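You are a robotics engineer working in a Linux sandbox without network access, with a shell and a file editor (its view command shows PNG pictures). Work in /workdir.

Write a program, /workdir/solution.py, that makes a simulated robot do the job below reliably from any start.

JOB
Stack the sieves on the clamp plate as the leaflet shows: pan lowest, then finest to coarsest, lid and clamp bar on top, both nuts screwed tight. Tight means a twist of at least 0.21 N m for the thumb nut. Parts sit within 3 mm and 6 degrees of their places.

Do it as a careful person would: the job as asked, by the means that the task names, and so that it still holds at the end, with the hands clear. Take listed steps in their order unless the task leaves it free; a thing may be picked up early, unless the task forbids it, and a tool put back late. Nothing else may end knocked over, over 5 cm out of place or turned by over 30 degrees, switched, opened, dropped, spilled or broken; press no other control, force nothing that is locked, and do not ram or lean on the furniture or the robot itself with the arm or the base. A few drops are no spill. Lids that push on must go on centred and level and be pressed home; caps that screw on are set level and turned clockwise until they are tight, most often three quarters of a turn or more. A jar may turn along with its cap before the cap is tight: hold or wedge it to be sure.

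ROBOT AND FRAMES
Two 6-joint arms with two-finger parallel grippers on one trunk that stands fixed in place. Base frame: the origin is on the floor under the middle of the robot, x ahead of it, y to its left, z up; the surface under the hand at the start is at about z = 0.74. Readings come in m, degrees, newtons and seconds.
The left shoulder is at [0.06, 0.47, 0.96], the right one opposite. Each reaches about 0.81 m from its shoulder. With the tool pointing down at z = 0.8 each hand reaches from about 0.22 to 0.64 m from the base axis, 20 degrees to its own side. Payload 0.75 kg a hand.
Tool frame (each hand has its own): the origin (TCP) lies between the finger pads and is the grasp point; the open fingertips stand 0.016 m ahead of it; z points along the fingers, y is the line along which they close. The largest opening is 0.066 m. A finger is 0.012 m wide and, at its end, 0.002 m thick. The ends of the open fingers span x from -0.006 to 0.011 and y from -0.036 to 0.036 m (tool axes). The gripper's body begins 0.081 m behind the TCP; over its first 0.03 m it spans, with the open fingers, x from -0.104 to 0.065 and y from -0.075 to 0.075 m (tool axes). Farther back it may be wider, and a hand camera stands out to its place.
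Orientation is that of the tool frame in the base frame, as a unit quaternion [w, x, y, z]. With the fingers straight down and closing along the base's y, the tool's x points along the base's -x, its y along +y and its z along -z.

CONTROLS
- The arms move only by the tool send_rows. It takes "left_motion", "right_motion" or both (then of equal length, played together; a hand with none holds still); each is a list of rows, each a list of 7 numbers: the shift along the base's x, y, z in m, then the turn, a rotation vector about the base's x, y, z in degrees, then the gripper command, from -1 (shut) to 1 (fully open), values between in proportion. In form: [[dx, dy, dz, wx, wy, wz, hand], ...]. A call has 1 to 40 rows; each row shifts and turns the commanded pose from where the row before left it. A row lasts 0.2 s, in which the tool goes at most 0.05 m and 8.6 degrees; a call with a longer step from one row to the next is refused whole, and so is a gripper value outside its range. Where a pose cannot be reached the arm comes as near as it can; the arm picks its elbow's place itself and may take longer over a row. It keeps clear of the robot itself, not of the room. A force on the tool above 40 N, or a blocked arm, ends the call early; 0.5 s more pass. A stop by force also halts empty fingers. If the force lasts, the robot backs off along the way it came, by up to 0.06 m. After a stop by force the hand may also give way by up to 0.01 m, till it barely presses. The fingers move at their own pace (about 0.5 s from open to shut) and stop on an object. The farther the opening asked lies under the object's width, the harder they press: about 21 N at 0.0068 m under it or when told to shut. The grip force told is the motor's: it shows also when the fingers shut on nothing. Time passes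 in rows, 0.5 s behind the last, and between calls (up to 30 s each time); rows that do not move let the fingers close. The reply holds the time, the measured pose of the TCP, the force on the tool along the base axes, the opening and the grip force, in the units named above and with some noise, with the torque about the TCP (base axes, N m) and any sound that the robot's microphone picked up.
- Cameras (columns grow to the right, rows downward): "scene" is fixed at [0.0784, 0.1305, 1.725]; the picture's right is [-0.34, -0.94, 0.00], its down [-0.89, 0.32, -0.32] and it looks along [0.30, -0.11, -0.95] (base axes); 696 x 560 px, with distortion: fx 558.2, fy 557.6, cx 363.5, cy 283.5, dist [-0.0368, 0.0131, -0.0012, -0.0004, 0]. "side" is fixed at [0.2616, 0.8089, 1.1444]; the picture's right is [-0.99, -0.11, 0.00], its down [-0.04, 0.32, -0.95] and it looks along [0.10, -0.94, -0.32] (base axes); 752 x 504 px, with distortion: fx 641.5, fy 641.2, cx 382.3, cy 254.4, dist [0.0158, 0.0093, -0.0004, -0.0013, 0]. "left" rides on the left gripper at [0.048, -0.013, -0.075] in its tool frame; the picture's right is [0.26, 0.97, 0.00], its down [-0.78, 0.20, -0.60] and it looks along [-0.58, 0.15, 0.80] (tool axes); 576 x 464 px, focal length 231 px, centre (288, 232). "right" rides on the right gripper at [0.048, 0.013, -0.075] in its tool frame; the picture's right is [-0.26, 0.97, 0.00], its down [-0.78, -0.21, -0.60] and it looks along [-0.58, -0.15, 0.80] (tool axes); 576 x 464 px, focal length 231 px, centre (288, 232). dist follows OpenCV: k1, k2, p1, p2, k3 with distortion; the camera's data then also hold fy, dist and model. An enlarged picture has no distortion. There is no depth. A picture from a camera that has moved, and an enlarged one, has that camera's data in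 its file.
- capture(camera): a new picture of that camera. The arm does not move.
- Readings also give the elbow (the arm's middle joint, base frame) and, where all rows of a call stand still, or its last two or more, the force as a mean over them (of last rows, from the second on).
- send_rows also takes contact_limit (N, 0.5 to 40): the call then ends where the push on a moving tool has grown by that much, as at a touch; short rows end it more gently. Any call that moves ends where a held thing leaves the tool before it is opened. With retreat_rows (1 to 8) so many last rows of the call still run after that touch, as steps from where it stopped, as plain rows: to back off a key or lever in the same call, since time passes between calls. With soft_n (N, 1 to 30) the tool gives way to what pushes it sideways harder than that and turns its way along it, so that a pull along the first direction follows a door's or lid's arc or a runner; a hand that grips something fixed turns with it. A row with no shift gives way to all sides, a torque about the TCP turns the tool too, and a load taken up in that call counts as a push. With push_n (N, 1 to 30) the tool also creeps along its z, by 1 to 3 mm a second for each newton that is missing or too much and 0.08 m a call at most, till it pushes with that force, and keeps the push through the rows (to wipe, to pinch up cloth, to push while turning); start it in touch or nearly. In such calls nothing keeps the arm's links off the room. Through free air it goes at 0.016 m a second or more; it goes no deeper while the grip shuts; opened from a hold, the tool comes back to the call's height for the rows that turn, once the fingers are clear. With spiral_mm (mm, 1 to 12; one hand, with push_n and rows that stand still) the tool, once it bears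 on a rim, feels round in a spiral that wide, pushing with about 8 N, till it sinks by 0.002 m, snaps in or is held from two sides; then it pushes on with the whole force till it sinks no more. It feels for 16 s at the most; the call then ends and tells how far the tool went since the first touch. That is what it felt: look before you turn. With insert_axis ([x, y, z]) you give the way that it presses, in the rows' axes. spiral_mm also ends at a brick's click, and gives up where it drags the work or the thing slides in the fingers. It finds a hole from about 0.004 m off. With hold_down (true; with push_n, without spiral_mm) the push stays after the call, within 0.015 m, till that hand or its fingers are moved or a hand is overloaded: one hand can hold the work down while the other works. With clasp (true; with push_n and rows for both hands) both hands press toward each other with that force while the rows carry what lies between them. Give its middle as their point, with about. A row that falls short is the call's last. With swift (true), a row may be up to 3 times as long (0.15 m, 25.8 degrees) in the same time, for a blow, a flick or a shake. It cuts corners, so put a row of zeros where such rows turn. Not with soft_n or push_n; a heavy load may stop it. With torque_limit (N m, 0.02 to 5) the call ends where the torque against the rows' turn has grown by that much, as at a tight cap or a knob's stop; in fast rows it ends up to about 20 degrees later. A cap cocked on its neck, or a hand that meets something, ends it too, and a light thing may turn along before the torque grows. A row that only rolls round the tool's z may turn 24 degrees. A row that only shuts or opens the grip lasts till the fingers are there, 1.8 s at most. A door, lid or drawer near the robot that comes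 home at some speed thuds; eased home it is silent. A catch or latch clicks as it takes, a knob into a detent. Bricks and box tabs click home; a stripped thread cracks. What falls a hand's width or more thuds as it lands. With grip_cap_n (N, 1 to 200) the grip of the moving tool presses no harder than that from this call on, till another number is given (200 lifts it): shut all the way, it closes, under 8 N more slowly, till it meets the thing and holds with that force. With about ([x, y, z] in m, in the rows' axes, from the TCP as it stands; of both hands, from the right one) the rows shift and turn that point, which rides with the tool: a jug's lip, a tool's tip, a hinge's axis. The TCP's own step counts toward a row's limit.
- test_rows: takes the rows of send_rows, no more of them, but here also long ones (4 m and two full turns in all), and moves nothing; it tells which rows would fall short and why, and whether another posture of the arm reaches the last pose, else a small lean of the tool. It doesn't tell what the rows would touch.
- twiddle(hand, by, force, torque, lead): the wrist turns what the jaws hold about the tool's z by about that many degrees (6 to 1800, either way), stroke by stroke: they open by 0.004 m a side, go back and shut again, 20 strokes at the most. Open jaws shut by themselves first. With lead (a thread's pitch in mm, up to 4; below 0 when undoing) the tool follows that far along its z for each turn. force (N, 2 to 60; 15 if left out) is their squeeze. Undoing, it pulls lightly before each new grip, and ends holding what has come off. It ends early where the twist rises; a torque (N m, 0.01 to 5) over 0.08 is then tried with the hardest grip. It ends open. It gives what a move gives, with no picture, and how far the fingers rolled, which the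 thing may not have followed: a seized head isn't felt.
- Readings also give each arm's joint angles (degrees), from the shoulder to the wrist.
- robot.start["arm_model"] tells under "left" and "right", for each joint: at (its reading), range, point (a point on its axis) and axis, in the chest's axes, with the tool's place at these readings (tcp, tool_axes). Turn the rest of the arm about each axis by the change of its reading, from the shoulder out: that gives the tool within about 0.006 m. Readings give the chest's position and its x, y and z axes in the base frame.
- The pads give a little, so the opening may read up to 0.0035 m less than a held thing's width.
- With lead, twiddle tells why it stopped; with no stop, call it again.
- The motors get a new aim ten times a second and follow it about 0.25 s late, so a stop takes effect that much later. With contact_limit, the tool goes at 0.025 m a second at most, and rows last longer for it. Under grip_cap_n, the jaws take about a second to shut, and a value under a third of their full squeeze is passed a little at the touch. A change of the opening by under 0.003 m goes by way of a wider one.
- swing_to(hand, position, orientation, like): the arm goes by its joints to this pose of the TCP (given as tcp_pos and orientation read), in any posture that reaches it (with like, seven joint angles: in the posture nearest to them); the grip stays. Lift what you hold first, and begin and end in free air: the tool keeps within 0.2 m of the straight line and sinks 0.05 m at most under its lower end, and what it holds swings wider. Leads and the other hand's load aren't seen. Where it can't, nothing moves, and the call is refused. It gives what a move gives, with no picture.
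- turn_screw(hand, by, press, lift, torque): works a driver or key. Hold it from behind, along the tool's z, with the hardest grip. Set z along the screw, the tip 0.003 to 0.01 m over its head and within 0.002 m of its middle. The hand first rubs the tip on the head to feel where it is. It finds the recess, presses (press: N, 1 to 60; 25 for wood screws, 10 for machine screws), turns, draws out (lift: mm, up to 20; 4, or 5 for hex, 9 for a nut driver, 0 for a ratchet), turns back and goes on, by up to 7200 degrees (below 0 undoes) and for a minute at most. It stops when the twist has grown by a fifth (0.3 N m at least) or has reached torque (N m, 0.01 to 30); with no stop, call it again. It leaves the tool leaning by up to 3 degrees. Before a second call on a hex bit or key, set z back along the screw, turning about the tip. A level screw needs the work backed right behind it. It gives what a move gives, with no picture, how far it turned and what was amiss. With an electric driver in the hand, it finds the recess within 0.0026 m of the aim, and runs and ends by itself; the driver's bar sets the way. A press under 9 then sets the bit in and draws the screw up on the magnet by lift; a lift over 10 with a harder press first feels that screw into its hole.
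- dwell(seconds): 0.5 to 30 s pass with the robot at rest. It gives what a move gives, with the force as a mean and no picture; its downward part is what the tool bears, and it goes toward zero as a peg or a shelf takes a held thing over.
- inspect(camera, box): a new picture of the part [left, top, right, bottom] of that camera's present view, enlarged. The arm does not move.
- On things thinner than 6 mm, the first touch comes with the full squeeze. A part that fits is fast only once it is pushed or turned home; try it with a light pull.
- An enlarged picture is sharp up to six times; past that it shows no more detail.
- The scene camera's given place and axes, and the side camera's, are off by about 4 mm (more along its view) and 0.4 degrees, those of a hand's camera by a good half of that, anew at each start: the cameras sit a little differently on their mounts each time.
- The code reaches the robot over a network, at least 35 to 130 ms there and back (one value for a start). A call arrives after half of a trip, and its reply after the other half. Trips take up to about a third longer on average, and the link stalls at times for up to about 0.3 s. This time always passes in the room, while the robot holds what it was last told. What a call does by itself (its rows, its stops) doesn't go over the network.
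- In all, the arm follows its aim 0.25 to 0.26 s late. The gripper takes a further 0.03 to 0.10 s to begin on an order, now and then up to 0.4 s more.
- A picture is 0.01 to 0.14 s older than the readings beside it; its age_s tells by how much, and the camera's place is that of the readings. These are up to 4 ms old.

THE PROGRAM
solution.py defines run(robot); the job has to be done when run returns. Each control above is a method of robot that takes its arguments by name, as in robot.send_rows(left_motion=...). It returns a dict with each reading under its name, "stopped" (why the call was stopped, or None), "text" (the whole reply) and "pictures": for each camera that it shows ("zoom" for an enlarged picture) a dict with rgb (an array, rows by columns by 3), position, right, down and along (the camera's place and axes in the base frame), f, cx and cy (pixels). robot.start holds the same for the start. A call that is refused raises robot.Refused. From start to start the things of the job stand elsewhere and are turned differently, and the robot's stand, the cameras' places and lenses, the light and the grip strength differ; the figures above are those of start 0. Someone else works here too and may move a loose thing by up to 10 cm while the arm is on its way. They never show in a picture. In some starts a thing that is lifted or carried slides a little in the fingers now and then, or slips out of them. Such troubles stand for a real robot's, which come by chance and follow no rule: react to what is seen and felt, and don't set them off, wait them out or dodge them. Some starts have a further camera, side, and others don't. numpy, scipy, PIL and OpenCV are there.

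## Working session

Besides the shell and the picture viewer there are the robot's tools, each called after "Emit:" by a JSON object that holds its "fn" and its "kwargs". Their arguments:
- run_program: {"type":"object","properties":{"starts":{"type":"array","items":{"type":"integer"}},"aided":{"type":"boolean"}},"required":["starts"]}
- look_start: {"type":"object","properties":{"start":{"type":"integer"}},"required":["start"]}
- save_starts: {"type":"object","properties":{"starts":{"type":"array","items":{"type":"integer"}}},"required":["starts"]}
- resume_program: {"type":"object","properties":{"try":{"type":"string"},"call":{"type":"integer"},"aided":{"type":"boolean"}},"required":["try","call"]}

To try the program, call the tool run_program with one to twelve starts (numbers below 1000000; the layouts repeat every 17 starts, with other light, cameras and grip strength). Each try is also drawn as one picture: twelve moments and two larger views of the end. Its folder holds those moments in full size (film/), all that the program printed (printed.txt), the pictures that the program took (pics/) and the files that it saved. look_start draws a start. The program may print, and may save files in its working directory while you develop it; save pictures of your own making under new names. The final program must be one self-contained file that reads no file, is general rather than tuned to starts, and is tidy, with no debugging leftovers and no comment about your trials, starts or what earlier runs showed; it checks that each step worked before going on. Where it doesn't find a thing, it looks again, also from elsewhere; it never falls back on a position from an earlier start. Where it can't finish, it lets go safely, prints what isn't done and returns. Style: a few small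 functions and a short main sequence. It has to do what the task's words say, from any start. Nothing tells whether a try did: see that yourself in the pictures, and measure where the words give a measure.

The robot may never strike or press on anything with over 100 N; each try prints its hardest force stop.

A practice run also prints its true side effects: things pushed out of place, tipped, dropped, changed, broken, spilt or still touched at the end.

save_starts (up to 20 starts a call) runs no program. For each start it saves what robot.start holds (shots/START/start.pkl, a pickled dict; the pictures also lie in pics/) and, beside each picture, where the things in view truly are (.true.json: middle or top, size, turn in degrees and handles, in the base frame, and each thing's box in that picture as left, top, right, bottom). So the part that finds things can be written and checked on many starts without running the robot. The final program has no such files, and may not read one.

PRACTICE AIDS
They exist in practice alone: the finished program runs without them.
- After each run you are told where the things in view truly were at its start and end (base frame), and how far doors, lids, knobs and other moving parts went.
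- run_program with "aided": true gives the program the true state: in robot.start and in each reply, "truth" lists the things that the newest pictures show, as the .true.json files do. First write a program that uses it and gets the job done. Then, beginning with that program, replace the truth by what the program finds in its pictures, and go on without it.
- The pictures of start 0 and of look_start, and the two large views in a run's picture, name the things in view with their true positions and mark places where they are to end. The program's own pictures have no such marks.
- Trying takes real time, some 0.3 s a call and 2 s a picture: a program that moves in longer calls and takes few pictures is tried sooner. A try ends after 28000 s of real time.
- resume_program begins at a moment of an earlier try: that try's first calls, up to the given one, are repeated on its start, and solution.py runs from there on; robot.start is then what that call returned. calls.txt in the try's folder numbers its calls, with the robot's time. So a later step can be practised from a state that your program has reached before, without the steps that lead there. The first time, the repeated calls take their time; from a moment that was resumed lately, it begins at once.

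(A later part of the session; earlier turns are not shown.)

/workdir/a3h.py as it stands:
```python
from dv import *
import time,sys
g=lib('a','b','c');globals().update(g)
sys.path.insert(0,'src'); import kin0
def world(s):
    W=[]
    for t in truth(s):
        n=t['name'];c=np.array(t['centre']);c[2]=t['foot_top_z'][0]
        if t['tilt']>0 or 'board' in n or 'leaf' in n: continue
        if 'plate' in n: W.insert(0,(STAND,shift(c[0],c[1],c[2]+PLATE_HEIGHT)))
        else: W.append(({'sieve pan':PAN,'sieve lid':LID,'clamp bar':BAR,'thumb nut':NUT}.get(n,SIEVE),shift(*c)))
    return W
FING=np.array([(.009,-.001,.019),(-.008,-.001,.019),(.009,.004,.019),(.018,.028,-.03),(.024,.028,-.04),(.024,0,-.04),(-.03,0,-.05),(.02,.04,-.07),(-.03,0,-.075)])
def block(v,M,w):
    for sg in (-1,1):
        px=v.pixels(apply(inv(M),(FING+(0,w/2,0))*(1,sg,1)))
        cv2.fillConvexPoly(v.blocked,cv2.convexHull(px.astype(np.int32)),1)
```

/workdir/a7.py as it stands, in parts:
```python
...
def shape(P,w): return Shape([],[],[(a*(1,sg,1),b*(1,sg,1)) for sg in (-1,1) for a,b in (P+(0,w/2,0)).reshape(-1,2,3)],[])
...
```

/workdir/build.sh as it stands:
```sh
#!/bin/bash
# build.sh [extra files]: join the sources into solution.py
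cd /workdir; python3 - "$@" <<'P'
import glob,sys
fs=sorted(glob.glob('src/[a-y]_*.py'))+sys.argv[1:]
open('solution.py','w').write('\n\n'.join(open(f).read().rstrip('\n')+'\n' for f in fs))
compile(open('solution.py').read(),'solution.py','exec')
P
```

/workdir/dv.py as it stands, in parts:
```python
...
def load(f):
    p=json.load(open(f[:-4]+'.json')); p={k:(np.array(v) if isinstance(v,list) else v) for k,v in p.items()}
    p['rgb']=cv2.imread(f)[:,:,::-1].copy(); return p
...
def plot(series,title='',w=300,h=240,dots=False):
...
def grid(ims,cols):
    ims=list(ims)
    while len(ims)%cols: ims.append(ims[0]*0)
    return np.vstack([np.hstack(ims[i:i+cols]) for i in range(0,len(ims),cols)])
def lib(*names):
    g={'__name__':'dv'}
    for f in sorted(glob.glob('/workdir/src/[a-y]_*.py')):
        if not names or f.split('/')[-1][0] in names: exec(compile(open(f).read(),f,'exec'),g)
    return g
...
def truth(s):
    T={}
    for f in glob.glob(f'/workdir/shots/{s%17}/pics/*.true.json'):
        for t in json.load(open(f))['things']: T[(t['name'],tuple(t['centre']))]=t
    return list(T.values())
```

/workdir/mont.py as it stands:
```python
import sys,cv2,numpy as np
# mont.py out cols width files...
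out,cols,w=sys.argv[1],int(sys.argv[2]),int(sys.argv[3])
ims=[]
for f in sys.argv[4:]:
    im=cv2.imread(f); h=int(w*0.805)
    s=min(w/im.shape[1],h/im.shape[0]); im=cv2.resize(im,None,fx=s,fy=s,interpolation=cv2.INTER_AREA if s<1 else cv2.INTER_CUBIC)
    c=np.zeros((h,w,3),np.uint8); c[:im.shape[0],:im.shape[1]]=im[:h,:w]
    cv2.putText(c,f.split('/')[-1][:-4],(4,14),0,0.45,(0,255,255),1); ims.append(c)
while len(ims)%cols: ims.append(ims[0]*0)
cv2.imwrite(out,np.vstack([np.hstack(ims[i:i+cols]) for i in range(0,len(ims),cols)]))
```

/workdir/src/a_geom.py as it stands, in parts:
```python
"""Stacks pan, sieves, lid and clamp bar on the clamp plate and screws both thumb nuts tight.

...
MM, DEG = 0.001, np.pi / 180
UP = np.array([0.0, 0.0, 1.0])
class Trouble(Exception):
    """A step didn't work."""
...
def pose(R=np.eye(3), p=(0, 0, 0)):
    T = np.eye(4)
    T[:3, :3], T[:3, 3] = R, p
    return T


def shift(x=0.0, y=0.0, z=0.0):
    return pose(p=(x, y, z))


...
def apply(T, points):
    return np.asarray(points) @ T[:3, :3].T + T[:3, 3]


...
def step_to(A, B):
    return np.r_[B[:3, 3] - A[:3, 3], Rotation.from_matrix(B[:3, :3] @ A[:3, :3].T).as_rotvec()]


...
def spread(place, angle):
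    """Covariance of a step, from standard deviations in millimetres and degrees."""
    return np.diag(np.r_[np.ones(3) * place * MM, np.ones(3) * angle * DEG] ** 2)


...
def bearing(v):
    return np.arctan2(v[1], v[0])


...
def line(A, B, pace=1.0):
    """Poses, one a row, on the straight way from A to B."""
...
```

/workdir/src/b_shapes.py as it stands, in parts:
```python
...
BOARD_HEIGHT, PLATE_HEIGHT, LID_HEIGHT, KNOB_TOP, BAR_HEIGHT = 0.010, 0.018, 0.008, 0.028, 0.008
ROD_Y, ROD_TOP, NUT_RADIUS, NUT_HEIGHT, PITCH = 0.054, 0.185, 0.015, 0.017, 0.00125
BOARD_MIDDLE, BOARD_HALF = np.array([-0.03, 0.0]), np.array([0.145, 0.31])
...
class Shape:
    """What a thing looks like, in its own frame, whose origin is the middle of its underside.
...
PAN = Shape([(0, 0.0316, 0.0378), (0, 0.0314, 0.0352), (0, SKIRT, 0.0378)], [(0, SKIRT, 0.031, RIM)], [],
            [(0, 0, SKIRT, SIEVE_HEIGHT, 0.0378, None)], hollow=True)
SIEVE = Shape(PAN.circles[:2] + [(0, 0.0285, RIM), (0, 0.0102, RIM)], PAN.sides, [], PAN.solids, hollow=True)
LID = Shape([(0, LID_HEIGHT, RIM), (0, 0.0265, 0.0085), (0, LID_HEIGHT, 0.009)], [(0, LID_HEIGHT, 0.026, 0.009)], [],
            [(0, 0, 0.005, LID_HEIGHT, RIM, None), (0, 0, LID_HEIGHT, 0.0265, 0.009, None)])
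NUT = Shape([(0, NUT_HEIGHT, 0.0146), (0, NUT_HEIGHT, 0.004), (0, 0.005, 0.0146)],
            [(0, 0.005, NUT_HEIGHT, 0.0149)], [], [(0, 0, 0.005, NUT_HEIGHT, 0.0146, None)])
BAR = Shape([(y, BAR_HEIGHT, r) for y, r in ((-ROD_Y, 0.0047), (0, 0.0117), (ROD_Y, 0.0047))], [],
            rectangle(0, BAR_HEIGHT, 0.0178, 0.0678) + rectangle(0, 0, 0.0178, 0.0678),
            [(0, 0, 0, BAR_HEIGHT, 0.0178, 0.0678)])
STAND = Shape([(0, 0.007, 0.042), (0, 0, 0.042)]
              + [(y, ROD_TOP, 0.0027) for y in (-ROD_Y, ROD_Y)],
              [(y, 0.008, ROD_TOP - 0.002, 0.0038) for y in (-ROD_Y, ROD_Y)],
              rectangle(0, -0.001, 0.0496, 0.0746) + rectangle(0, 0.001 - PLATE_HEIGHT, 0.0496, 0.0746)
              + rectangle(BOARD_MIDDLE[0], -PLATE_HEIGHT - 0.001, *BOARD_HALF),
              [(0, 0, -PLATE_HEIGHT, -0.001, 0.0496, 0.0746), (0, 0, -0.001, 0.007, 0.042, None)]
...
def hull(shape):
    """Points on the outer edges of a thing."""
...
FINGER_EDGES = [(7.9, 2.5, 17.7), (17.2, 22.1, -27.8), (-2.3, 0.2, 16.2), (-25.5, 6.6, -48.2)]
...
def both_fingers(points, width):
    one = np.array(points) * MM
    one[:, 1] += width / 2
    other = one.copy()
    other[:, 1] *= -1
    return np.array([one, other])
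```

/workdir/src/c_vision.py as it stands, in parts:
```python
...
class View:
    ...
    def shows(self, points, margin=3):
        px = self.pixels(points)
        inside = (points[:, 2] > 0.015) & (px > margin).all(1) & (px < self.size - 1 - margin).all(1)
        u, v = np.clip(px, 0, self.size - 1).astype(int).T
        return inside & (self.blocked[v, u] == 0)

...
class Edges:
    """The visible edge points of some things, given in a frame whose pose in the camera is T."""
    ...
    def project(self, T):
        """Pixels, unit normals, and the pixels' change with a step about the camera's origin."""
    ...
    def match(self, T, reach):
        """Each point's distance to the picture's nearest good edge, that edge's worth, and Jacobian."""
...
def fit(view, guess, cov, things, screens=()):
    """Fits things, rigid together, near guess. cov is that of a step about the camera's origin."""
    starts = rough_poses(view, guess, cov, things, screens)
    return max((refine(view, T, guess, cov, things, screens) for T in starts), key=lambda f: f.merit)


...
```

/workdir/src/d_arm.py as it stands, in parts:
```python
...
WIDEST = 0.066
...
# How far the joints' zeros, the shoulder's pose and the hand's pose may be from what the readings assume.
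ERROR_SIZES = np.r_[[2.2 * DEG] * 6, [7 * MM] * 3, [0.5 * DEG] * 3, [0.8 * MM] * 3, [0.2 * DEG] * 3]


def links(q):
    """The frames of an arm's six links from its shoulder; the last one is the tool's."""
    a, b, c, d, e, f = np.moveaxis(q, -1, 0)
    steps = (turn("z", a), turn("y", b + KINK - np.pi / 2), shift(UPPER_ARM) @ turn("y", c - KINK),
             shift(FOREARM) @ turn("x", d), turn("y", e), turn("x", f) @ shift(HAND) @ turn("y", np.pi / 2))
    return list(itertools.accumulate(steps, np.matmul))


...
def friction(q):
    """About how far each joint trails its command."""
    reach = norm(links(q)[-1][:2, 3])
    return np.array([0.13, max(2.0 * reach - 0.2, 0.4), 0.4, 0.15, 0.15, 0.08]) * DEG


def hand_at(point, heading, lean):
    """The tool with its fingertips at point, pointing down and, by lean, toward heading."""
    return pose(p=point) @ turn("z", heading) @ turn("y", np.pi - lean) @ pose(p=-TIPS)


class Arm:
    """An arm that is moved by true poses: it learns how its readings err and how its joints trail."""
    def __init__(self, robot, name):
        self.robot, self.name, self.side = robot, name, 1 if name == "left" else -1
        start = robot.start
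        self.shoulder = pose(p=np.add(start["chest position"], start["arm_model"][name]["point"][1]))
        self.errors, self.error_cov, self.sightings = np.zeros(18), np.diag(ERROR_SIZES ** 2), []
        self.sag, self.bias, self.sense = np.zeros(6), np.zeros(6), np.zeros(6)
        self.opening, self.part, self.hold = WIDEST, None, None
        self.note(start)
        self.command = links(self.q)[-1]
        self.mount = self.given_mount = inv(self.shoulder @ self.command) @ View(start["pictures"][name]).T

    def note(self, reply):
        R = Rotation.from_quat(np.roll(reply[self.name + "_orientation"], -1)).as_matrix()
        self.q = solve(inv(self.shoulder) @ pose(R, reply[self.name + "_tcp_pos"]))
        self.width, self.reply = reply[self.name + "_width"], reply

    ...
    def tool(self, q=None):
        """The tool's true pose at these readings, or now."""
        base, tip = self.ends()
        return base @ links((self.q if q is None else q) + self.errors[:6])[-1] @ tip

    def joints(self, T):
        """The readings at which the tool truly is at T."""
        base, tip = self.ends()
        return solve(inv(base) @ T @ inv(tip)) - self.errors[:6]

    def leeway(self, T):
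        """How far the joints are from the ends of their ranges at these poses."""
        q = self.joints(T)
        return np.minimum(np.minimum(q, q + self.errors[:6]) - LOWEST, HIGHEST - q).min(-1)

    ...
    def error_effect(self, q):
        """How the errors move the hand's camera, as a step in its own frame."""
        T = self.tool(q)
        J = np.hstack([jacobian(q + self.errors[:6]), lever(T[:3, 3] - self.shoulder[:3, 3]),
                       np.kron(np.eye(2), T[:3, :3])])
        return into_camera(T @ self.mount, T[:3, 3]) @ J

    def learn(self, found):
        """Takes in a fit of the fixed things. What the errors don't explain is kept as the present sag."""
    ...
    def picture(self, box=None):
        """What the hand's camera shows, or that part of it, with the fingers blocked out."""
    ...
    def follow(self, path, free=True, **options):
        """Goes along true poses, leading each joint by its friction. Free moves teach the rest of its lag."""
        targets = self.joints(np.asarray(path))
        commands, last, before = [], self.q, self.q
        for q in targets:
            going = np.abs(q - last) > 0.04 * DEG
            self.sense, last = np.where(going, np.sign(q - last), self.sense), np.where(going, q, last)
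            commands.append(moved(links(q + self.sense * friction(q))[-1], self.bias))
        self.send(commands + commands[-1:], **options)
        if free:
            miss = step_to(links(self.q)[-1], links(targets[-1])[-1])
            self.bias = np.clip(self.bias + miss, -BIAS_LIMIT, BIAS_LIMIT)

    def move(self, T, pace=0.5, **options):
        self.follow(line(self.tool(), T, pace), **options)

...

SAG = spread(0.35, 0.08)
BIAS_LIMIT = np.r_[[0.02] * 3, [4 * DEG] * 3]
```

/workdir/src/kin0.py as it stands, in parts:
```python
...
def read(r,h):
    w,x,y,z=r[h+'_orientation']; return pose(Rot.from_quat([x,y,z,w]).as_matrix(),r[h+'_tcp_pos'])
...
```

View /workdir/start0/pics/000_side.png

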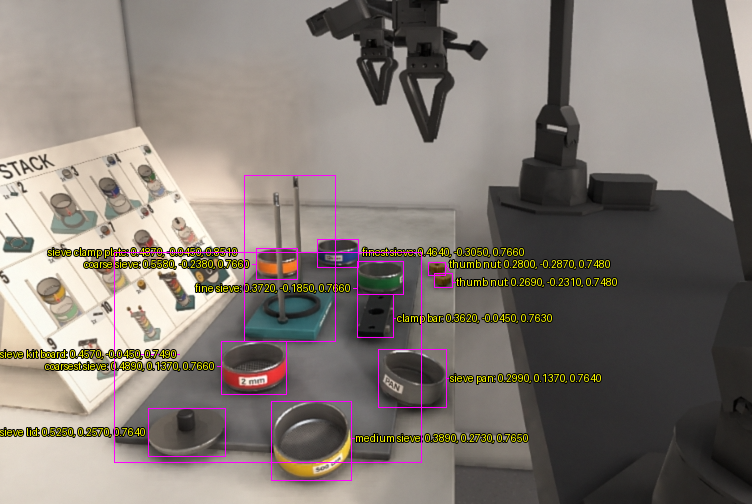

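```bash
cd /workdir && cat > a10.py <<'E'
from dv import *
ims=[]
for s in (1,2):
    L=pickle.load(open(f'runs/007_start{s}/out.pkl','rb'))
    A=np.array(L)*180/np.pi
    q0,q1,qc,qt,se=A.transpose(1,0,2)
    for j in range(6):
        ims.append(plot([(np.clip((q1-q0)[k*48:(k+1)*48,j],-1,1),(qc-q1)[k*48:(k+1)*48,j]) for k in range(3)],f's{s} j{j}',dots=True,w=400,h=260))
cv2.imwrite('v/servo.png',grid(ims,3))
E
python3 a10.py
```

```text
(no output)
```

View /workdir/v/servo.png

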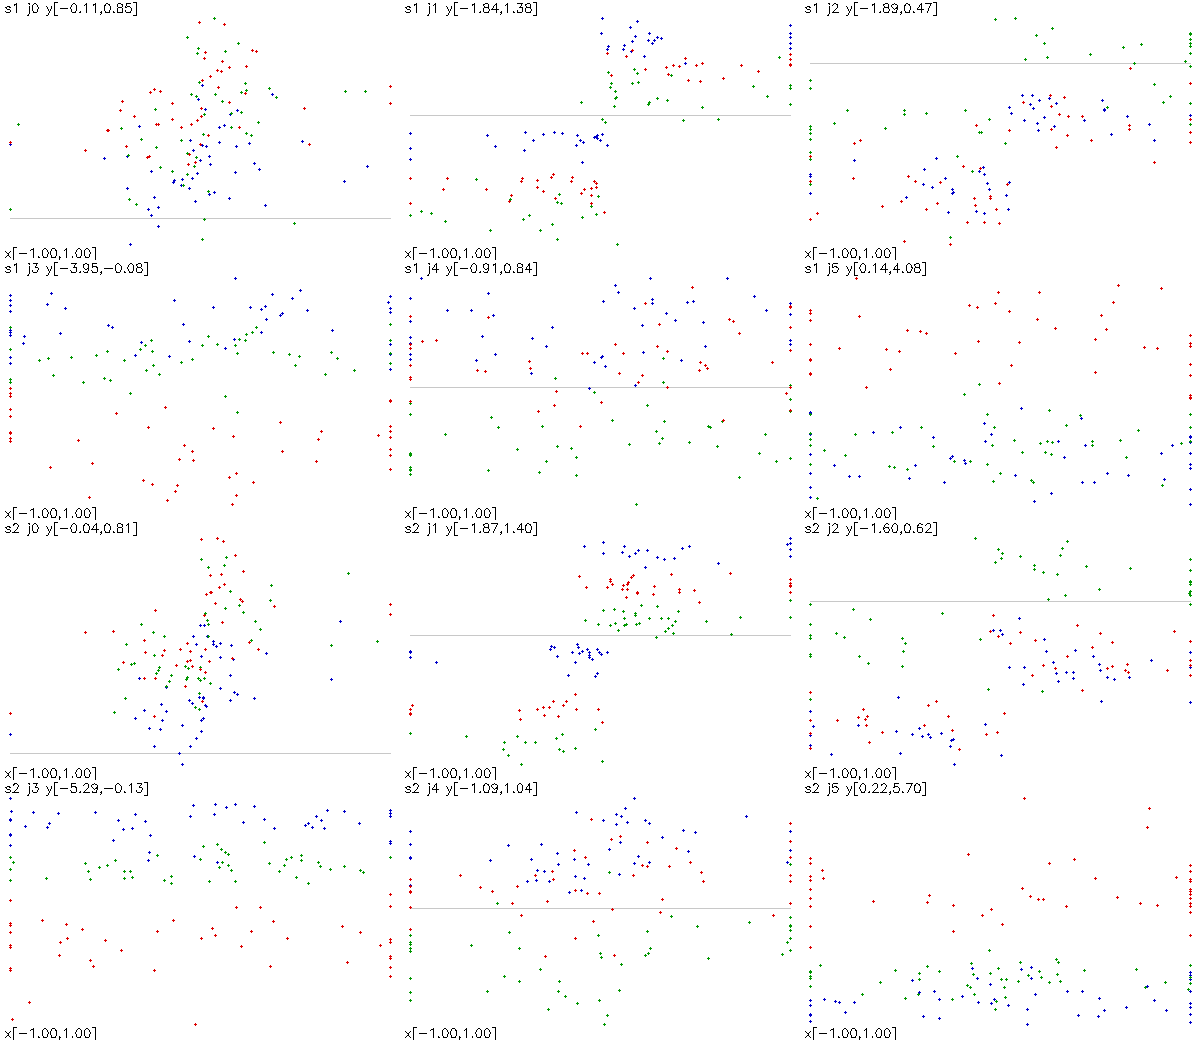

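```bash
cd /workdir && cat > a10.py <<'E'
from dv import *
g=lib();globals().update(g)
ims=[]
for s in (1,2):
    L=pickle.load(open(f'runs/007_start{s}/out.pkl','rb'))
    R=[]
    for q0,q1,qc,qt,se in L:
        sg=np.sign(q1-q0)
        R.append(step_to(links(q1+sg*friction(q1)*np.array([1,.9,.9,1,1,1]))[-1],links(qc)[-1])/np.r_[[MM]*3,[DEG]*3])
    R=np.array(R);n=np.arange(len(R))
    ims.append(plot([(n,R[:,j]) for j in range(3)],f's{s} pos',w=1200,h=260))
    ims.append(plot([(n,R[:,j]) for j in range(3,6)],f's{s} rot',w=1200,h=200))
cv2.imwrite('v/servo.png',grid(ims,1))
E
python3 a10.py
```

```text
(no output)
```

View /workdir/v/servo.png

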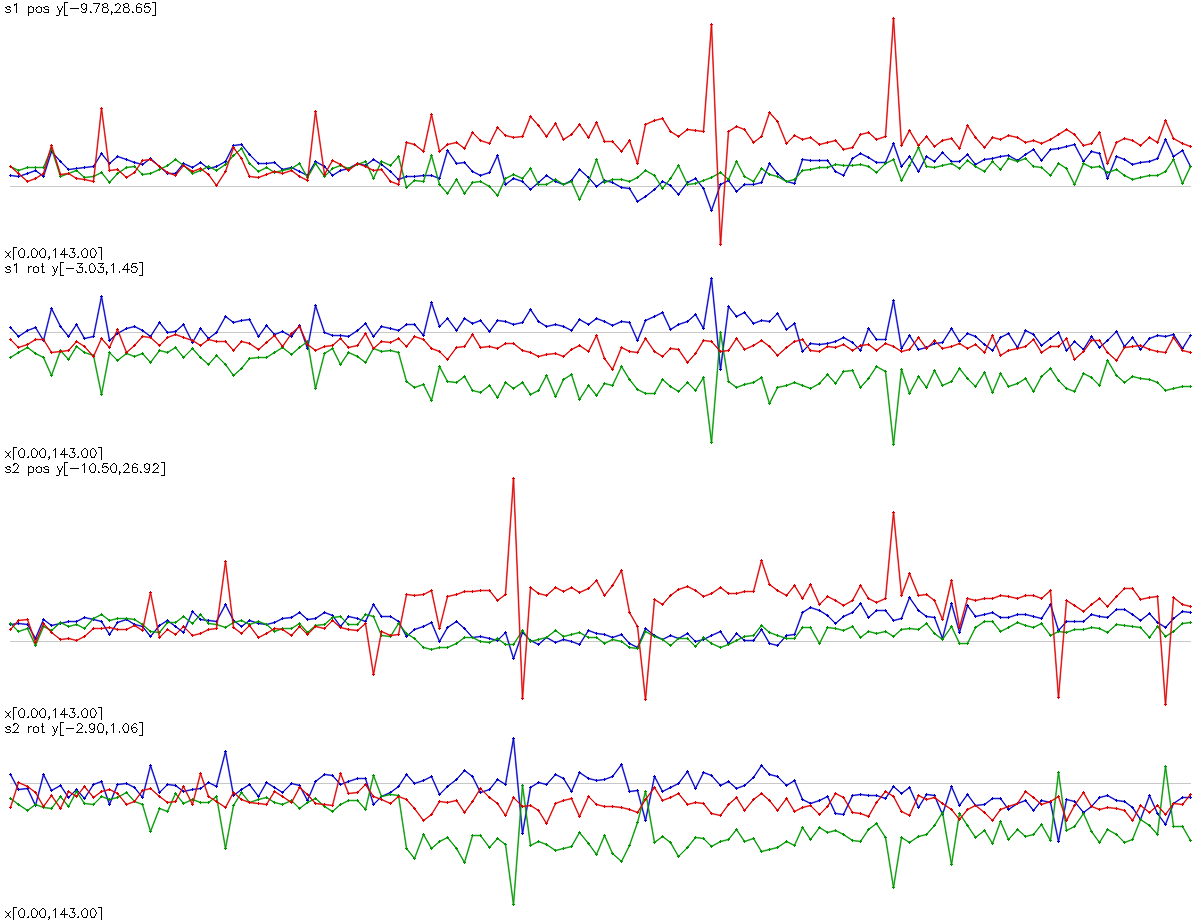

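```bash
cd /workdir && python3 - <<'E'
s=open('src/d_arm.py').read()
s=s.replace("commands, last, before = [], self.q, self.q","commands, last = [], self.q\n        gain = np.clip(np.abs(targets[-1] - self.q)[:3].max() / (3 * DEG), 0.45, 1.0)")
s=s.replace("going = np.abs(q - last) > 0.04 * DEG","going = np.abs(q - last) > 0.03 * DEG + 0.06 * friction(q)")
s=s.replace("self.bias + miss,","self.bias + gain * miss,")
s=s.replace("max(2.0 * reach - 0.2, 0.4), 0.4,","max(1.85 * reach - 0.2, 0.4), 0.36,").replace("[0.13, max","[0.1, max")
s=s.replace('''

SAG = spread(0.35, 0.08)
BIAS_LIMIT = np.r_[[0.02] * 3, [4 * DEG] * 3]
''','')
s=s.replace("[0.2 * DEG] * 3]\n","[0.2 * DEG] * 3]\nSAG = spread(0.35, 0.08)\nBIAS_LIMIT = np.r_[[0.02] * 3, [4 * DEG] * 3]\n")
open('src/d_arm.py','w').write(s)
E
grep -n "FINGER_EDGES" -B8 -A12 a9.py | head -60; python3 - <<'E'
from dv import *
for s in range(17):
    T={t['name']:t for t in truth(s)}
    l=T['sieve leaflet'];p=T['sieve clamp plate']
    print(s,np.array(l['centre'])-[*p['centre'][:2],0],l['size'],l['yaw'],l['tilt'],l['foot_top_z'],T['clamp bar']['yaw'],p['yaw'])
E
```

```text
Traceback (most recent call last):
  File "<stdin>", line 4, in <module>
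KeyError: 'sieve leaflet'
```

```bash
cd /workdir && cat a9.py | head -40; ls runs/006_start0 runs/006_start0/pics | head -30
```

```text
exec(open('a3h.py').read())
from scipy.optimize import minimize
R=pickle.load(open('v/fits2.pkl','rb'))
L1,L2,L3,K=kin0.L1,kin0.L2,kin0.L3,kin0.KINK
def frames(h,q):
    F=[shift(*kin0.SH[h])]
    for S in (turn('z',q[0]),turn('y',q[1]+K-np.pi/2),shift(L1)@turn('y',q[2]-K),shift(L2)@turn('x',q[3]),turn('y',q[4]),turn('x',q[5])@shift(L3)@turn('y',np.pi/2)): F.append(F[-1]@S)
    return F
def feats(h,q):
    F=frames(h,q);p=F[-1][:3,3]
    B=[lever(p-f[:3,3])@np.kron(np.eye(2),f[:3,:3]) for f in F]
    J=np.array([B[i+1][:,3+a] for i,a in enumerate((2,1,1,0,1,2))]).T
    com=[(2,F[2][:3,3]*.35+F[3][:3,3]*.65,.8),(3,(F[3][:3,3]+F[4][:3,3])/2,.74),(6,apply(F[6],(-.02,0,-.11)),.95)]
    org=[F[i+1][:3,3] for i in range(6)]
    tau=np.array([sum(J[3:,j]@np.cross(c-org[j],-9.81*m*UP) for k,c,m in com if k>j) for j in range(6)])
    d=dict(off=J*DEG,baseP=B[0][:,:3]*MM,baseR=B[0][:,3:]*DEG,linkP=np.hstack([b[:,:3] for b in B[1:6]])*MM,linkR=np.hstack([b[:,3:] for b in B[1:6]])*DEG,toolP=B[6][:,:3]*MM,toolR=B[6][:,3:]*DEG,
      s1=np.hstack([J*np.sin(q),J*np.cos(q)])*DEG,s2=np.hstack([J*np.sin(2*q),J*np.cos(2*q)])*DEG,s4=np.hstack([J*np.sin(4*q),J*np.cos(4*q)])*DEG,sagA=(J*tau)[:,:3]*DEG*.1,sagW=(J*tau)[:,3:]*DEG,play=(J*np.tanh(tau/.03))*DEG,
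      cartR=np.hstack([np.eye(6)[:,3:]*x for x in p-[.4,0,.9]])*DEG*10,cartP=np.hstack([np.eye(6)[:,:3]*x for x in p-[.4,0,.9]])*MM*10)
    return d
sc=np.r_[[MM]*3,[DEG]*3];D=[]
for (s,h),(M,L) in R.items():
    L=L[8:];Q=[kin0.ik(h,l[0]) for l in L];Fs=[feats(h,q) for q in Q]
    y=np.concatenate([step_to(l[0],inv(l[1])@inv(M))/sc for l in L])
    Ks={k:(lambda A:A@A.T)(np.vstack([f[k]/sc[:,None] for f in Fs])) for k in Fs[0]}
    from scipy.linalg import block_diag
    Ks['vis']=block_diag(*[(lambda A:A@inv(l[2])@A.T)(inv(into_camera(inv(l[1]),l[0][:3,3]))/sc[:,None]) for l in L])
    Ks['nP']=np.diag(np.tile([1,1,1,0,0,0.],len(L)));Ks['nR']=np.diag(np.tile([0,0,0,1,1,1.],len(L)))
    D.append((y,Ks))
names=list(Ks)
def nll(x,D=D):
    t=0;gr=np.zeros(len(x))
    for y,Ks in D:
        C=sum(np.exp(2*a)*Ks[k] for a,k in zip(x,names));Ci=inv(C);al=Ci@y;t+=.5*y@al+.5*np.linalg.slogdet(C)[1];Wm=Ci-np.outer(al,al)
        gr+=[np.exp(2*a)*(Wm*Ks[k]).sum() for a,k in zip(x,names)]
    return t,gr
f=minimize(nll,np.full(len(names),-1.),jac=True,bounds=[(-6,3)]*len(names));print({k:round(float(np.exp(a)),3) for k,a in zip(names,f.x)},f.fun)
for y,Ks in D:
    C=sum(np.exp(2*a)*Ks[k] for a,k in zip(f.x,names));e=[]
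    for i in range(1,len(y)//6):
        n=6*i;e.append(y[n:n+6]-C[n:n+6,:n]@np.linalg.solve(C[:n,:n],y[:n]))
runs/006_start0:
calls.txt
film
film.png
out.pkl
pics
printed.txt
solution.py

runs/006_start0/pics:
000_left.json
000_left.png
000_right.json
000_right.png
000_scene.json
000_scene.png
000_side.json
000_side.png
004_scene.json
004_scene.png
010_right.json
010_right.png
014_right.json
014_right.png
019_right.json
019_right.png
023_right.json
023_right.png
028_right.json
028_right.png
```

```bash
cd /workdir && python3 - <<'E'
from dv import *
for s in range(17):
    T={t['name']:t for t in truth(s)}
    p=T['sieve clamp plate']
    if 'sieve leaflet' in T:
        l=T['sieve leaflet']
        print(s,np.array(l['centre'])-[*p['centre'][:2],0],l['size'],l['yaw'],l['tilt'],l['foot_top_z'],T['clamp bar']['yaw'],p['yaw'])
E
tail -32 runs/006_start0/solution.py; python3 mont.py v/m.png 4 330 $(ls runs/006_start0/pics/*right.png | sed -n 8,15p)
```

```text
1 [0.258 0.079 0.873] [0.42, 0.193, 0.265] -82.0 0 [0.74, 1.005] -90.0 -90.0
7 [0.268 0.025 0.873] [0.42, 0.193, 0.265] -95.0 0 [0.74, 1.005] -90.0 -90.0
11 [0.259 0.068 0.873] [0.42, 0.193, 0.265] -90.0 0 [0.74, 1.005] -90.0 -90.0
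15 [ 0.241 -0.028  0.873] [0.42, 0.193, 0.265] -86.0 0 [0.74, 1.005] -90.0 -90.0
        d=T[:3,3]-s.cmd[:3,3]; rv=np.degrees(Rot.from_matrix(T[:3,:3]@s.cmd[:3,:3].T).as_rotvec())
        n=int(max(n,np.ceil(np.linalg.norm(d)/v),np.ceil(np.linalg.norm(rv)/w)))
        s.cmd=T.copy(); return [[*map(float,d/n),*map(float,rv/n),float(s.g)]]*n
    def send(s,rows,**k):
        for i in range(0,len(rows),40):
            s.r=s.robot.send_rows(**{s.h+'_motion':rows[i:i+40]},**k)
            if s.r['stopped']: print('STOP',s.r['stopped']);break
        s.log.append((s.cmd.copy(),s.r)); return s.r
    def go(s,T,v=.03,w=7,n=1,**k): return s.send(s.rows(T,v,w,n),**k)
    def err(s):
        T=read(s.r,s.h)
        return 'dp %s dq %s q %s F %s M %s'%(np.round((T[:3,3]-s.cmd[:3,3])*1e3,1),np.round(np.degrees(ik(s.h,T)-ik(s.h,s.cmd)),2),np.round(np.degrees(readq(s.r,s.h)),1),s.r[s.h+'_contact_force'],s.r[s.h+'_moment'])
def run(robot):
    L,R=Arm(robot,'left'),Arm(robot,'right')
    out=[];rng=np.random.default_rng(1)
    c=[t['centre'] for t in robot.start['truth'] if 'bar' in t['name']][0]
    L.go(tool([.25,.5,1.05],0,0)); R.go(tool([.25,-.55,1.05],0,0))
    out.append(('scene',None,robot.capture(camera='scene')['pictures']['scene'],None))
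    for A,sg in ((R,1),(L,-1)):
        A.go(tool([.3,c[1]-sg*.15,1.03],sg*45,20))
        def shot(T):
            s=rng.choice([-1,1],6); A.go(fk(A.h,ik(A.h,T)-np.radians(s*[2,2.5,2,4,3,4])));A.go(T,n=3); A.go(T)
            out.append((A.h,A.r,robot.capture(camera=A.h)['pictures'][A.h],s))
        for i in range(10): shot(tool([c[0],c[1]-sg*.06,.89],sg*35,25))
        n=0
        while n<30:
            T=tool([rng.uniform(.28,c[0]),c[1]-sg*rng.uniform(.0,.3),rng.uniform(.88,1.0)],sg*rng.uniform(-10,100),rng.uniform(0,45))
            q=ik(A.h,T)
            if q is None or q[2]<.6 or q[4]<.3 or abs(q[3])>1.6: continue
            shot(T);n+=1
        A.go(tool([.25,-sg*.5,1.05],0,0))
    pickle.dump(out,open('out.pkl','wb'))
```

View /workdir/v/m.png

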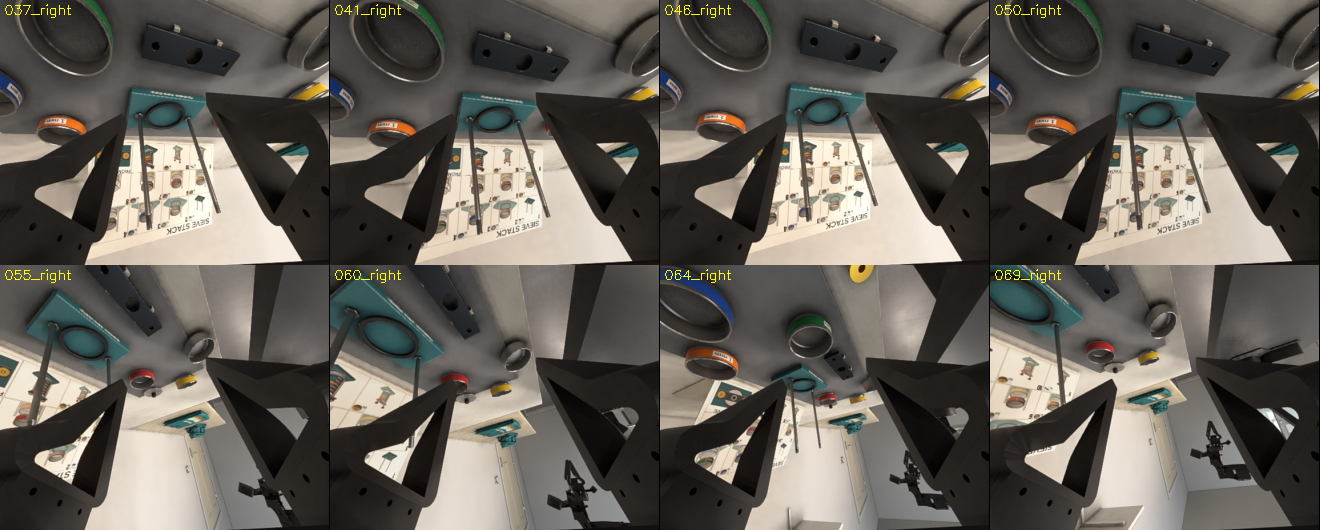

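```bash
cd /workdir && cat > src/e_bench.py <<'E'
# ---------------------------------------------------------------- the bench

STACK = ["pan", "finest sieve", "fine sieve", "medium sieve", "coarse sieve", "coarsest sieve", "lid", "bar"]
BOARD = Shape([], [], [], [(*BOARD_MIDDLE, -0.1, -PLATE_HEIGHT, *BOARD_HALF),
                           (0.3, 0, -0.1, -PLATE_HEIGHT - BOARD_HEIGHT, 0.7, 1.0)])
LEAFLET = Shape([], [], [], [(x + 0.1, 0, -0.1, z, 0.1, 0.33) for x, z in ((0.135, 0.03), (0.17, 0.1), (0.21, 0.24))])
TRUNK = Shape([], [], [], [(0, 0, -0.5, -0.125, 0.19, 0.7)])


@dataclass(eq=False)
class Part:
    name: str
    shape: Shape
    T: np.ndarray
    done: bool = False


class Bench:
    """What is known of the room: the stand (the plate with its rods, and the board) and the parts."""

    def __init__(self, robot):
        self.robot, self.arms = robot, [Arm(robot, "left"), Arm(robot, "right")]
        self.trunk, self.stand, self.parts = pose(p=robot.start["chest position"]), None, []

    def fixed(self):
        return [(STAND, self.stand)] + [(p.shape, p.T) for p in self.parts if p.done]

    def loose(self, but=None):
        return [(p.shape, p.T) for p in self.parts if not p.done and p is not but]

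    def obstacles(self, but=None):
        room = [(TRUNK, self.trunk)] + [(shape, self.stand) for shape in (BOARD, LEAFLET, STAND)]
        return room + [(p.shape, p.T) for p in self.parts if p is not but]
E
cat > src/g_plan.py <<'E'
# ---------------------------------------------------------------- getting about

def exits(arm, bench, T):
    """Straight ways out from T: up, and then none, toward the shoulder or away from the rods."""
    home = (arm.shoulder - T)[:3, 3] * (1, 1, 0)
    sideways = [0 * UP] + [far * way for way in (home / norm(home), -bench.stand[:3, 0]) for far in (0.06, 0.11, 0.16)]
    return [line(T, pose(p=aside + lift * UP) @ T, 0.4) for aside in sideways for lift in (0, 0.02, 0.05, 0.1, 0.18)]


def route(arm, bench, target, gap=0.014):
    """The shortest of some ways to target that keep the hand and its load clear, as three legs."""
    things = bench.obstacles(but=arm.part)
    load = apply(arm.hold, hull(arm.part.shape)) if arm.part else None

    def clearance(path):
        return arm.clearance(path, things, max(arm.width, arm.opening), load).min()

    def ways_out(T):
        least = min(gap, clearance(T) - 1.5 * MM)
        return [way for way in exits(arm, bench, T) if arm.leeway(way).min() > min(arm.leeway(T) - DEG, 0)
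                and clearance(way) > least and clearance(way[-1]) > gap]

    def length(pair):
        return norm(np.diff([T[:3, 3] for T in (here, pair[0][-1], pair[1][-1], target)], axis=0), axis=1) @ (1.1, 1, 1.1)

    here = arm.tool()
    for out, back in sorted(itertools.product(ways_out(here), ways_out(target)), key=length):
        a, b = arm.joints(out[-1]), arm.joints(back[-1])
        arc = arm.tool(np.linspace(a, b, int(np.abs((b - a) / (1, 1, 1, 3, 2, 3)).max() / DEG) + 2))
        if clearance(arc) > gap:
            return [leg[::-3][::-1] for leg in (out, arc, np.r_[back[::-1], [target]])]
    if gap > 0.008:
        return route(arm, bench, target, gap / 2)
    raise Trouble(f"the {arm.name} arm finds no free way")


def travel(arm, bench, target):
    for leg in route(arm, bench, target):
        if (np.abs(step_to(arm.tool(), leg[-1])) > np.repeat((4 * MM, 2 * DEG), 3)).any():
            arm.follow(leg)


def park(arm, bench):
    """Takes the hand out of the other one's way and out of the scene camera's view."""
    travel(arm, bench, arm.parking)


def sight(arm, bench, view):
    """Learns from the stand in a hand's picture where that hand truly is."""
    J = arm.error_effect(arm.q)
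    cov = 2 * J @ arm.error_cov @ J.T + 4 * J[:, 12:] @ SAG @ J[:, 12:].T
    screens = bench.loose(but=arm.part) + ([(arm.part.shape, arm.tool() @ arm.hold)] if arm.part else [])
    found = fit(view, inv(arm.tool() @ arm.mount), cov, bench.fixed(), screens)
    before = arm.tool()  #DBG
    if found.score > 0.35:
        arm.learn(found)
    show(view, found.T, bench.fixed(), screens, f"sight {found.score:.2f} {mmdeg(step_to(before, arm.tool()))} sag {mmdeg(arm.sag)}")  #DBG
    return found.score > 0.35


def find_mount(arm, view):
    """Fits the open fingers, which tells where the hand's camera truly sits."""
    fingers = Shape([], [], list(both_fingers(FINGER_EDGES, arm.width).reshape(-1, 2, 3)), [])
    view.blocked[:], view.maps = 0, {}
    return fit(view, inv(arm.given_mount), spread(3, 0.05), [(fingers, np.eye(4))])


def lookouts(arm, bench):
    """Poses, well clear of everything, from which the hand's camera has the plate and the rods in view."""
    rng, middle = np.random.default_rng(0), bench.stand[:3, 3]
    heading = bearing(middle - arm.shoulder[:3, 3])
    poses = np.array([hand_at(middle + rng.uniform((-0.2, 0, 0.09), (-0.04, 0.2, 0.26)) * (1, arm.side, 1),
                              heading + rng.uniform(-0.9, 0.9), rng.uniform(0.1, 0.9)) for _ in range(1500)])
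    poses = poses[(arm.leeway(poses) > 8 * DEG) & (arm.clearance(poses, bench.obstacles(), WIDEST) > 0.05)]
    marks = apply(bench.stand, list(itertools.product((-0.04, 0.04), (-ROD_Y, ROD_Y), (0, 0.02, 0.1))))
    view = arm.picture()
    seen = np.array([view.shows(apply(inv(T @ arm.mount), marks), 25).mean() for T in poses])
    return poses[np.argsort(-seen, kind="stable")[:60]]


def calibrate(arm, bench):
    """Looks at the stand from those poses where the hand's true pose is least known."""
    poses, mounts = list(lookouts(arm, bench)), []
    for _ in range(14):
        doubts = [np.linalg.det(J @ arm.error_cov @ J.T + spread(0.5, 0.1))
                  for J in (arm.error_effect(arm.joints(T)) for T in poses)]
        travel(arm, bench, poses.pop(np.argmax(doubts) if arm.sightings else 0))
        view = arm.picture()
        sight(arm, bench, view)
        mounts.append(find_mount(arm, view))
        log("mount", round(mounts[-1].score, 2), mmdeg(step_to(arm.given_mount, inv(mounts[-1].T))))  #DBG
        arm.mount = inv(max(mounts, key=lambda found: found.merit).T)
        if len(arm.sightings) >= 7:
            return
    raise Trouble(f"the {arm.name} hand's camera doesn't find the plate")
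E
python3 - <<'E'
s=open('/workdir/src/d_arm.py').read()
s=s.replace("        self.note(start)\n","        self.parking = hand_at(self.shoulder[:3, 3] + (0.2, 0.06 * self.side, 0.07), 0, 0)\n        self.note(start)\n")
open('/workdir/src/d_arm.py','w').write(s)
E
cat > dbg.py <<'E'
import time as _time, pickle, os
np.set_printoptions(suppress=True,linewidth=200,precision=2)
_n=[0]
def mmdeg(s): return '[%s]'%' '.join('%.1f'%x for x in np.array(s)/np.r_[[MM]*3,[DEG]*3][:len(s)])
def log(*a):
    with open('log.txt','a') as f: print('%.0f'%_time.process_time(),*a,file=f)
def show(view,T,things,screens,text,s=1.5):
    im=(255*(view.rgb/255)**.7).astype(np.uint8)[:,:,::-1].copy()
    im=cv2.resize(im,None,fx=s,fy=s,interpolation=cv2.INTER_CUBIC)
    if things:
      e=Edges(view,T,things,screens)
      if len(e.points):
        px,n,J=e.project(T); o,w,_=e.match(T,1.0)
        for p,k in zip(px,w*np.exp(-.5*o**2)): cv2.circle(im,tuple(int(round(((x+.5)*s-.5)*8)) for x in p),8,((0,255,0) if k>.4 else (0,0,255)),-1,cv2.LINE_AA,3)
    if view.T[2,3]<1.4 and abs(view.T[1,3])<.7: im=im[::-1,::-1].copy()
    _n[0]+=1; cv2.putText(im,text,(4,im.shape[0]-8),0,.6,(0,255,255),2); cv2.imwrite('d%03d.jpg'%_n[0],im); log('d%03d'%_n[0],text)
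def truth_bench(bench,truth):
    for t in truth:
        n=t['name'];c=np.array(t['centre']);c[2]-=t['size'][2]/2
        if 'board' in n or 'leaf' in n: continue
        if 'plate' in n: bench.stand=shift(c[0],c[1],.768);continue
        n={'sieve pan':'pan','sieve lid':'lid','clamp bar':'bar','thumb nut':'nut'}.get(n,n)
        bench.parts.append(Part(n,{'pan':PAN,'lid':LID,'bar':BAR,'nut':NUT}.get(n,SIEVE),shift(*c)))
E
cat > t2.py <<'E'
def run(robot):
    bench=Bench(robot)
    for a in bench.arms: a.move(a.parking,1.5)
    truth_bench(bench,robot.capture(camera='scene')['truth'])
    for a in bench.arms:
        calibrate(a,bench);log(a.errors[:6]/DEG,mmdeg(a.errors[6:12]),mmdeg(a.errors[12:]));park(a,bench)
E
./build.sh dbg.py t2.py
```

```text
(no output)
```

Emit:
{"fn": "run_program", "kwargs": {"starts": [2], "aided": true}}

```text
start 2: the program crashed; ended at 7 s after 3 calls; force stops 0; side effects: none; picture: runs/008_start2/film.png
truly, at the start (base frame, m): sieve pan middle [0.372, 0.145, 0.766], turned -90.0 degrees; finest sieve middle [0.483, -0.328, 0.762], turned 179.0 degrees; fine sieve middle [0.372, -0.135, 0.766], turned -90.0 degrees; medium sieve middle [0.385, 0.293, 0.766], turned -14.0 degrees; coarse sieve middle [0.56, -0.14, 0.766], turned -111.0 degrees; coarsest sieve middle [0.487, 0.145, 0.766], turned -90.0 degrees; sieve lid middle [0.522, 0.305, 0.764], turned 144.0 degrees; clamp bar middle [0.362, 0.005, 0.763], turned -90.0 degrees; thumb nut middle [0.289, 0.085, 0.748], turned 63.0 degrees; thumb nut middle [0.277, -0.197, 0.748], turned -43.0 degrees; sieve clamp plate middle [0.487, 0.005, 0.851], turned -90.0 degrees; sieve kit board middle [0.457, 0.005, 0.749], turned -90.0 degrees
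truly, at the end (base frame, m): sieve pan middle [0.372, 0.145, 0.766], turned -90.0 degrees; finest sieve middle [0.483, -0.328, 0.762], turned 179.0 degrees; fine sieve middle [0.372, -0.135, 0.766], turned -90.0 degrees; medium sieve middle [0.385, 0.293, 0.766], turned -14.0 degrees; coarse sieve middle [0.56, -0.14, 0.766], turned -111.0 degrees; coarsest sieve middle [0.487, 0.145, 0.766], turned -90.0 degrees; sieve lid middle [0.522, 0.305, 0.764], turned 144.0 degrees; clamp bar middle [0.362, 0.005, 0.763], turned -90.0 degrees; thumb nut middle [0.289, 0.085, 0.748], turned 63.0 degrees; thumb nut middle [0.277, -0.197, 0.748], turned -43.0 degrees
Traceback (most recent call last):
  File "solution.py", line 714, in run
    calibrate(a,bench);log(a.errors[:6]/DEG,mmdeg(a.errors[6:12]),mmdeg(a.errors[12:]));park(a,bench)
    ~~~~~~~~~^^^^^^^^^
  File "solution.py", line 669, in calibrate
    poses, mounts = list(lookouts(arm, bench)), []
                         ~~~~~~~~^^^^^^^^^^^^
  File "solution.py", line 656, in lookouts
    rng, middle = np.random.default_rng(0), bench.stand[:3, 3]
                                            ~~~~~~~~~~~^^^^^^^
TypeError: 'NoneType' object is not subscriptable
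```

```bash
cd /workdir && sed -i "s/        if 'plate' in n: bench.stand=shift(c\[0\],c\[1\],.768);continue/        if 'plate' in n: continue\n        if 'bar' in n: bench.stand=shift(c[0]+.125,c[1],.768)/" dbg.py && ./build.sh dbg.py t2.py
```

```text
(no output)
```

Emit:
{"fn": "run_program", "kwargs": {"starts": [2], "aided": true}}

```text
start 2: the program ran to its end; ended at 106 s after 43 calls; force stops 0; side effects: none; picture: runs/009_start2/film.png
truly, at the start (base frame, m): sieve pan middle [0.372, 0.145, 0.766], turned -90.0 degrees; finest sieve middle [0.483, -0.328, 0.762], turned 179.0 degrees; fine sieve middle [0.372, -0.135, 0.766], turned -90.0 degrees; medium sieve middle [0.385, 0.293, 0.766], turned -14.0 degrees; coarse sieve middle [0.56, -0.14, 0.766], turned -111.0 degrees; coarsest sieve middle [0.487, 0.145, 0.766], turned -90.0 degrees; sieve lid middle [0.522, 0.305, 0.764], turned 144.0 degrees; clamp bar middle [0.362, 0.005, 0.763], turned -90.0 degrees; thumb nut middle [0.289, 0.085, 0.748], turned 63.0 degrees; thumb nut middle [0.277, -0.197, 0.748], turned -43.0 degrees; sieve clamp plate middle [0.487, 0.005, 0.851], turned -90.0 degrees; sieve kit board middle [0.457, 0.005, 0.749], turned -90.0 degrees
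truly, at the end (base frame, m): sieve pan middle [0.372, 0.145, 0.766], turned -90.0 degrees; finest sieve middle [0.483, -0.328, 0.762], turned 179.0 degrees; fine sieve middle [0.372, -0.135, 0.766], turned -90.0 degrees; medium sieve middle [0.385, 0.293, 0.766], turned -14.0 degrees; coarse sieve middle [0.56, -0.14, 0.766], turned -111.0 degrees; coarsest sieve middle [0.487, 0.145, 0.766], turned -90.0 degrees; sieve lid middle [0.522, 0.305, 0.764], turned 144.0 degrees; clamp bar middle [0.362, 0.005, 0.763], turned -90.0 degrees; thumb nut middle [0.289, 0.085, 0.748], turned 63.0 degrees; thumb nut middle [0.277, -0.197, 0.748], turned -43.0 degrees
```

```bash
cd /workdir && cat runs/009_start2/log.txt; python3 mont.py v/m.png 4 400 $(ls runs/009_start2/d0*.jpg | head -12)
```

```text
1 d001 sight 0.70 [-1.2 -1.3 4.4 0.3 -1.1 -2.0] sag [0.0 0.0 -0.0 0.0 -0.0 0.0]
2 mount 0.87 [-1.3 -0.2 0.4 -0.0 -0.0 0.0]
2 d002 sight 0.76 [-1.0 1.5 -4.1 0.8 0.5 -0.8] sag [0.0 -0.1 0.2 0.0 -0.0 0.0]
2 mount 0.97 [-1.3 -0.2 0.5 -0.0 -0.0 0.0]
3 d003 sight 0.70 [1.2 0.6 1.8 -0.2 -0.1 -0.1] sag [-0.0 0.0 -0.0 -0.0 -0.0 0.0]
3 mount 0.75 [-1.3 -0.2 -0.0 -0.0 -0.0 0.0]
3 d004 sight 0.74 [0.3 0.7 -0.5 0.1 0.1 -0.2] sag [0.0 0.1 0.1 -0.0 0.0 0.1]
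4 mount 0.89 [-1.3 -0.3 0.6 -0.0 -0.0 0.0]
4 d005 sight 0.69 [-0.4 0.8 1.0 0.1 0.1 0.1] sag [0.1 -0.1 -0.3 0.0 0.0 -0.0]
5 mount 0.89 [-1.3 -0.2 0.1 -0.0 -0.0 0.0]
5 d006 sight 0.70 [0.5 -0.3 -0.5 -0.0 -0.1 0.0] sag [-0.0 0.2 0.1 -0.0 -0.0 -0.0]
5 mount 0.78 [-1.3 -0.2 0.2 -0.0 0.0 0.0]
6 d007 sight 0.74 [-0.1 -0.1 0.0 -0.0 0.0 -0.0] sag [-0.0 0.0 0.0 -0.0 0.0 -0.0]
6 mount 0.95 [-1.3 -0.2 0.6 -0.0 -0.0 0.0]
6 [-0.05 -0.1   0.39 -0.1  -0.77  2.41] [-0.8 1.8 4.4 0.2 -0.1 -0.0] [-0.1 -0.7 0.1 0.1 -0.0 0.0]
7 d008 sight 0.78 [-3.7 4.2 -4.4 -2.7 -2.0 0.2] sag [-0.0 0.0 0.0 0.0 0.0 0.0]
7 mount 0.94 [-2.1 1.2 2.0 -0.0 -0.0 0.0]
8 d009 sight 0.81 [-0.3 -0.2 3.8 0.8 -1.1 -0.3] sag [-0.0 0.0 0.1 -0.0 -0.0 -0.0]
8 mount 0.98 [-2.1 1.1 2.0 -0.0 -0.0 0.0]
9 d010 sight 0.75 [0.4 0.2 0.9 -0.1 0.4 0.2] sag [-0.0 0.1 -0.1 -0.0 -0.0 0.0]
9 mount 0.92 [-2.2 1.2 2.0 -0.0 -0.0 0.0]
10 d011 sight 0.77 [-0.2 -0.0 -0.5 -0.1 0.1 -0.1] sag [0.0 0.0 0.1 0.0 0.0 0.0]
10 mount 0.98 [-2.1 1.1 2.0 -0.0 -0.0 0.0]
10 d012 sight 0.78 [0.5 0.3 0.6 0.1 -0.1 -0.1] sag [-0.2 -0.1 -0.1 0.0 -0.1 -0.0]
11 mount 0.97 [-2.1 1.1 2.0 -0.0 -0.0 0.0]
11 d013 sight 0.81 [-0.2 0.5 -0.0 -0.1 -0.0 -0.0] sag [-0.2 0.0 -0.0 0.0 0.0 -0.0]
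11 mount 0.94 [-2.1 1.2 2.0 -0.0 -0.0 0.0]
12 d014 sight 0.78 [-0.1 -0.4 -0.0 0.0 0.1 -0.0] sag [0.0 0.1 -0.2 -0.0 -0.0 0.0]
12 mount 0.95 [-2.1 1.2 1.9 -0.0 -0.0 0.0]
12 [ 1.35  0.93 -0.65 -4.28 -0.38  2.4 ] [-4.4 1.7 0.7 -0.0 -0.5 0.1] [-0.1 0.7 -0.2 -0.0 -0.2 0.0]
```

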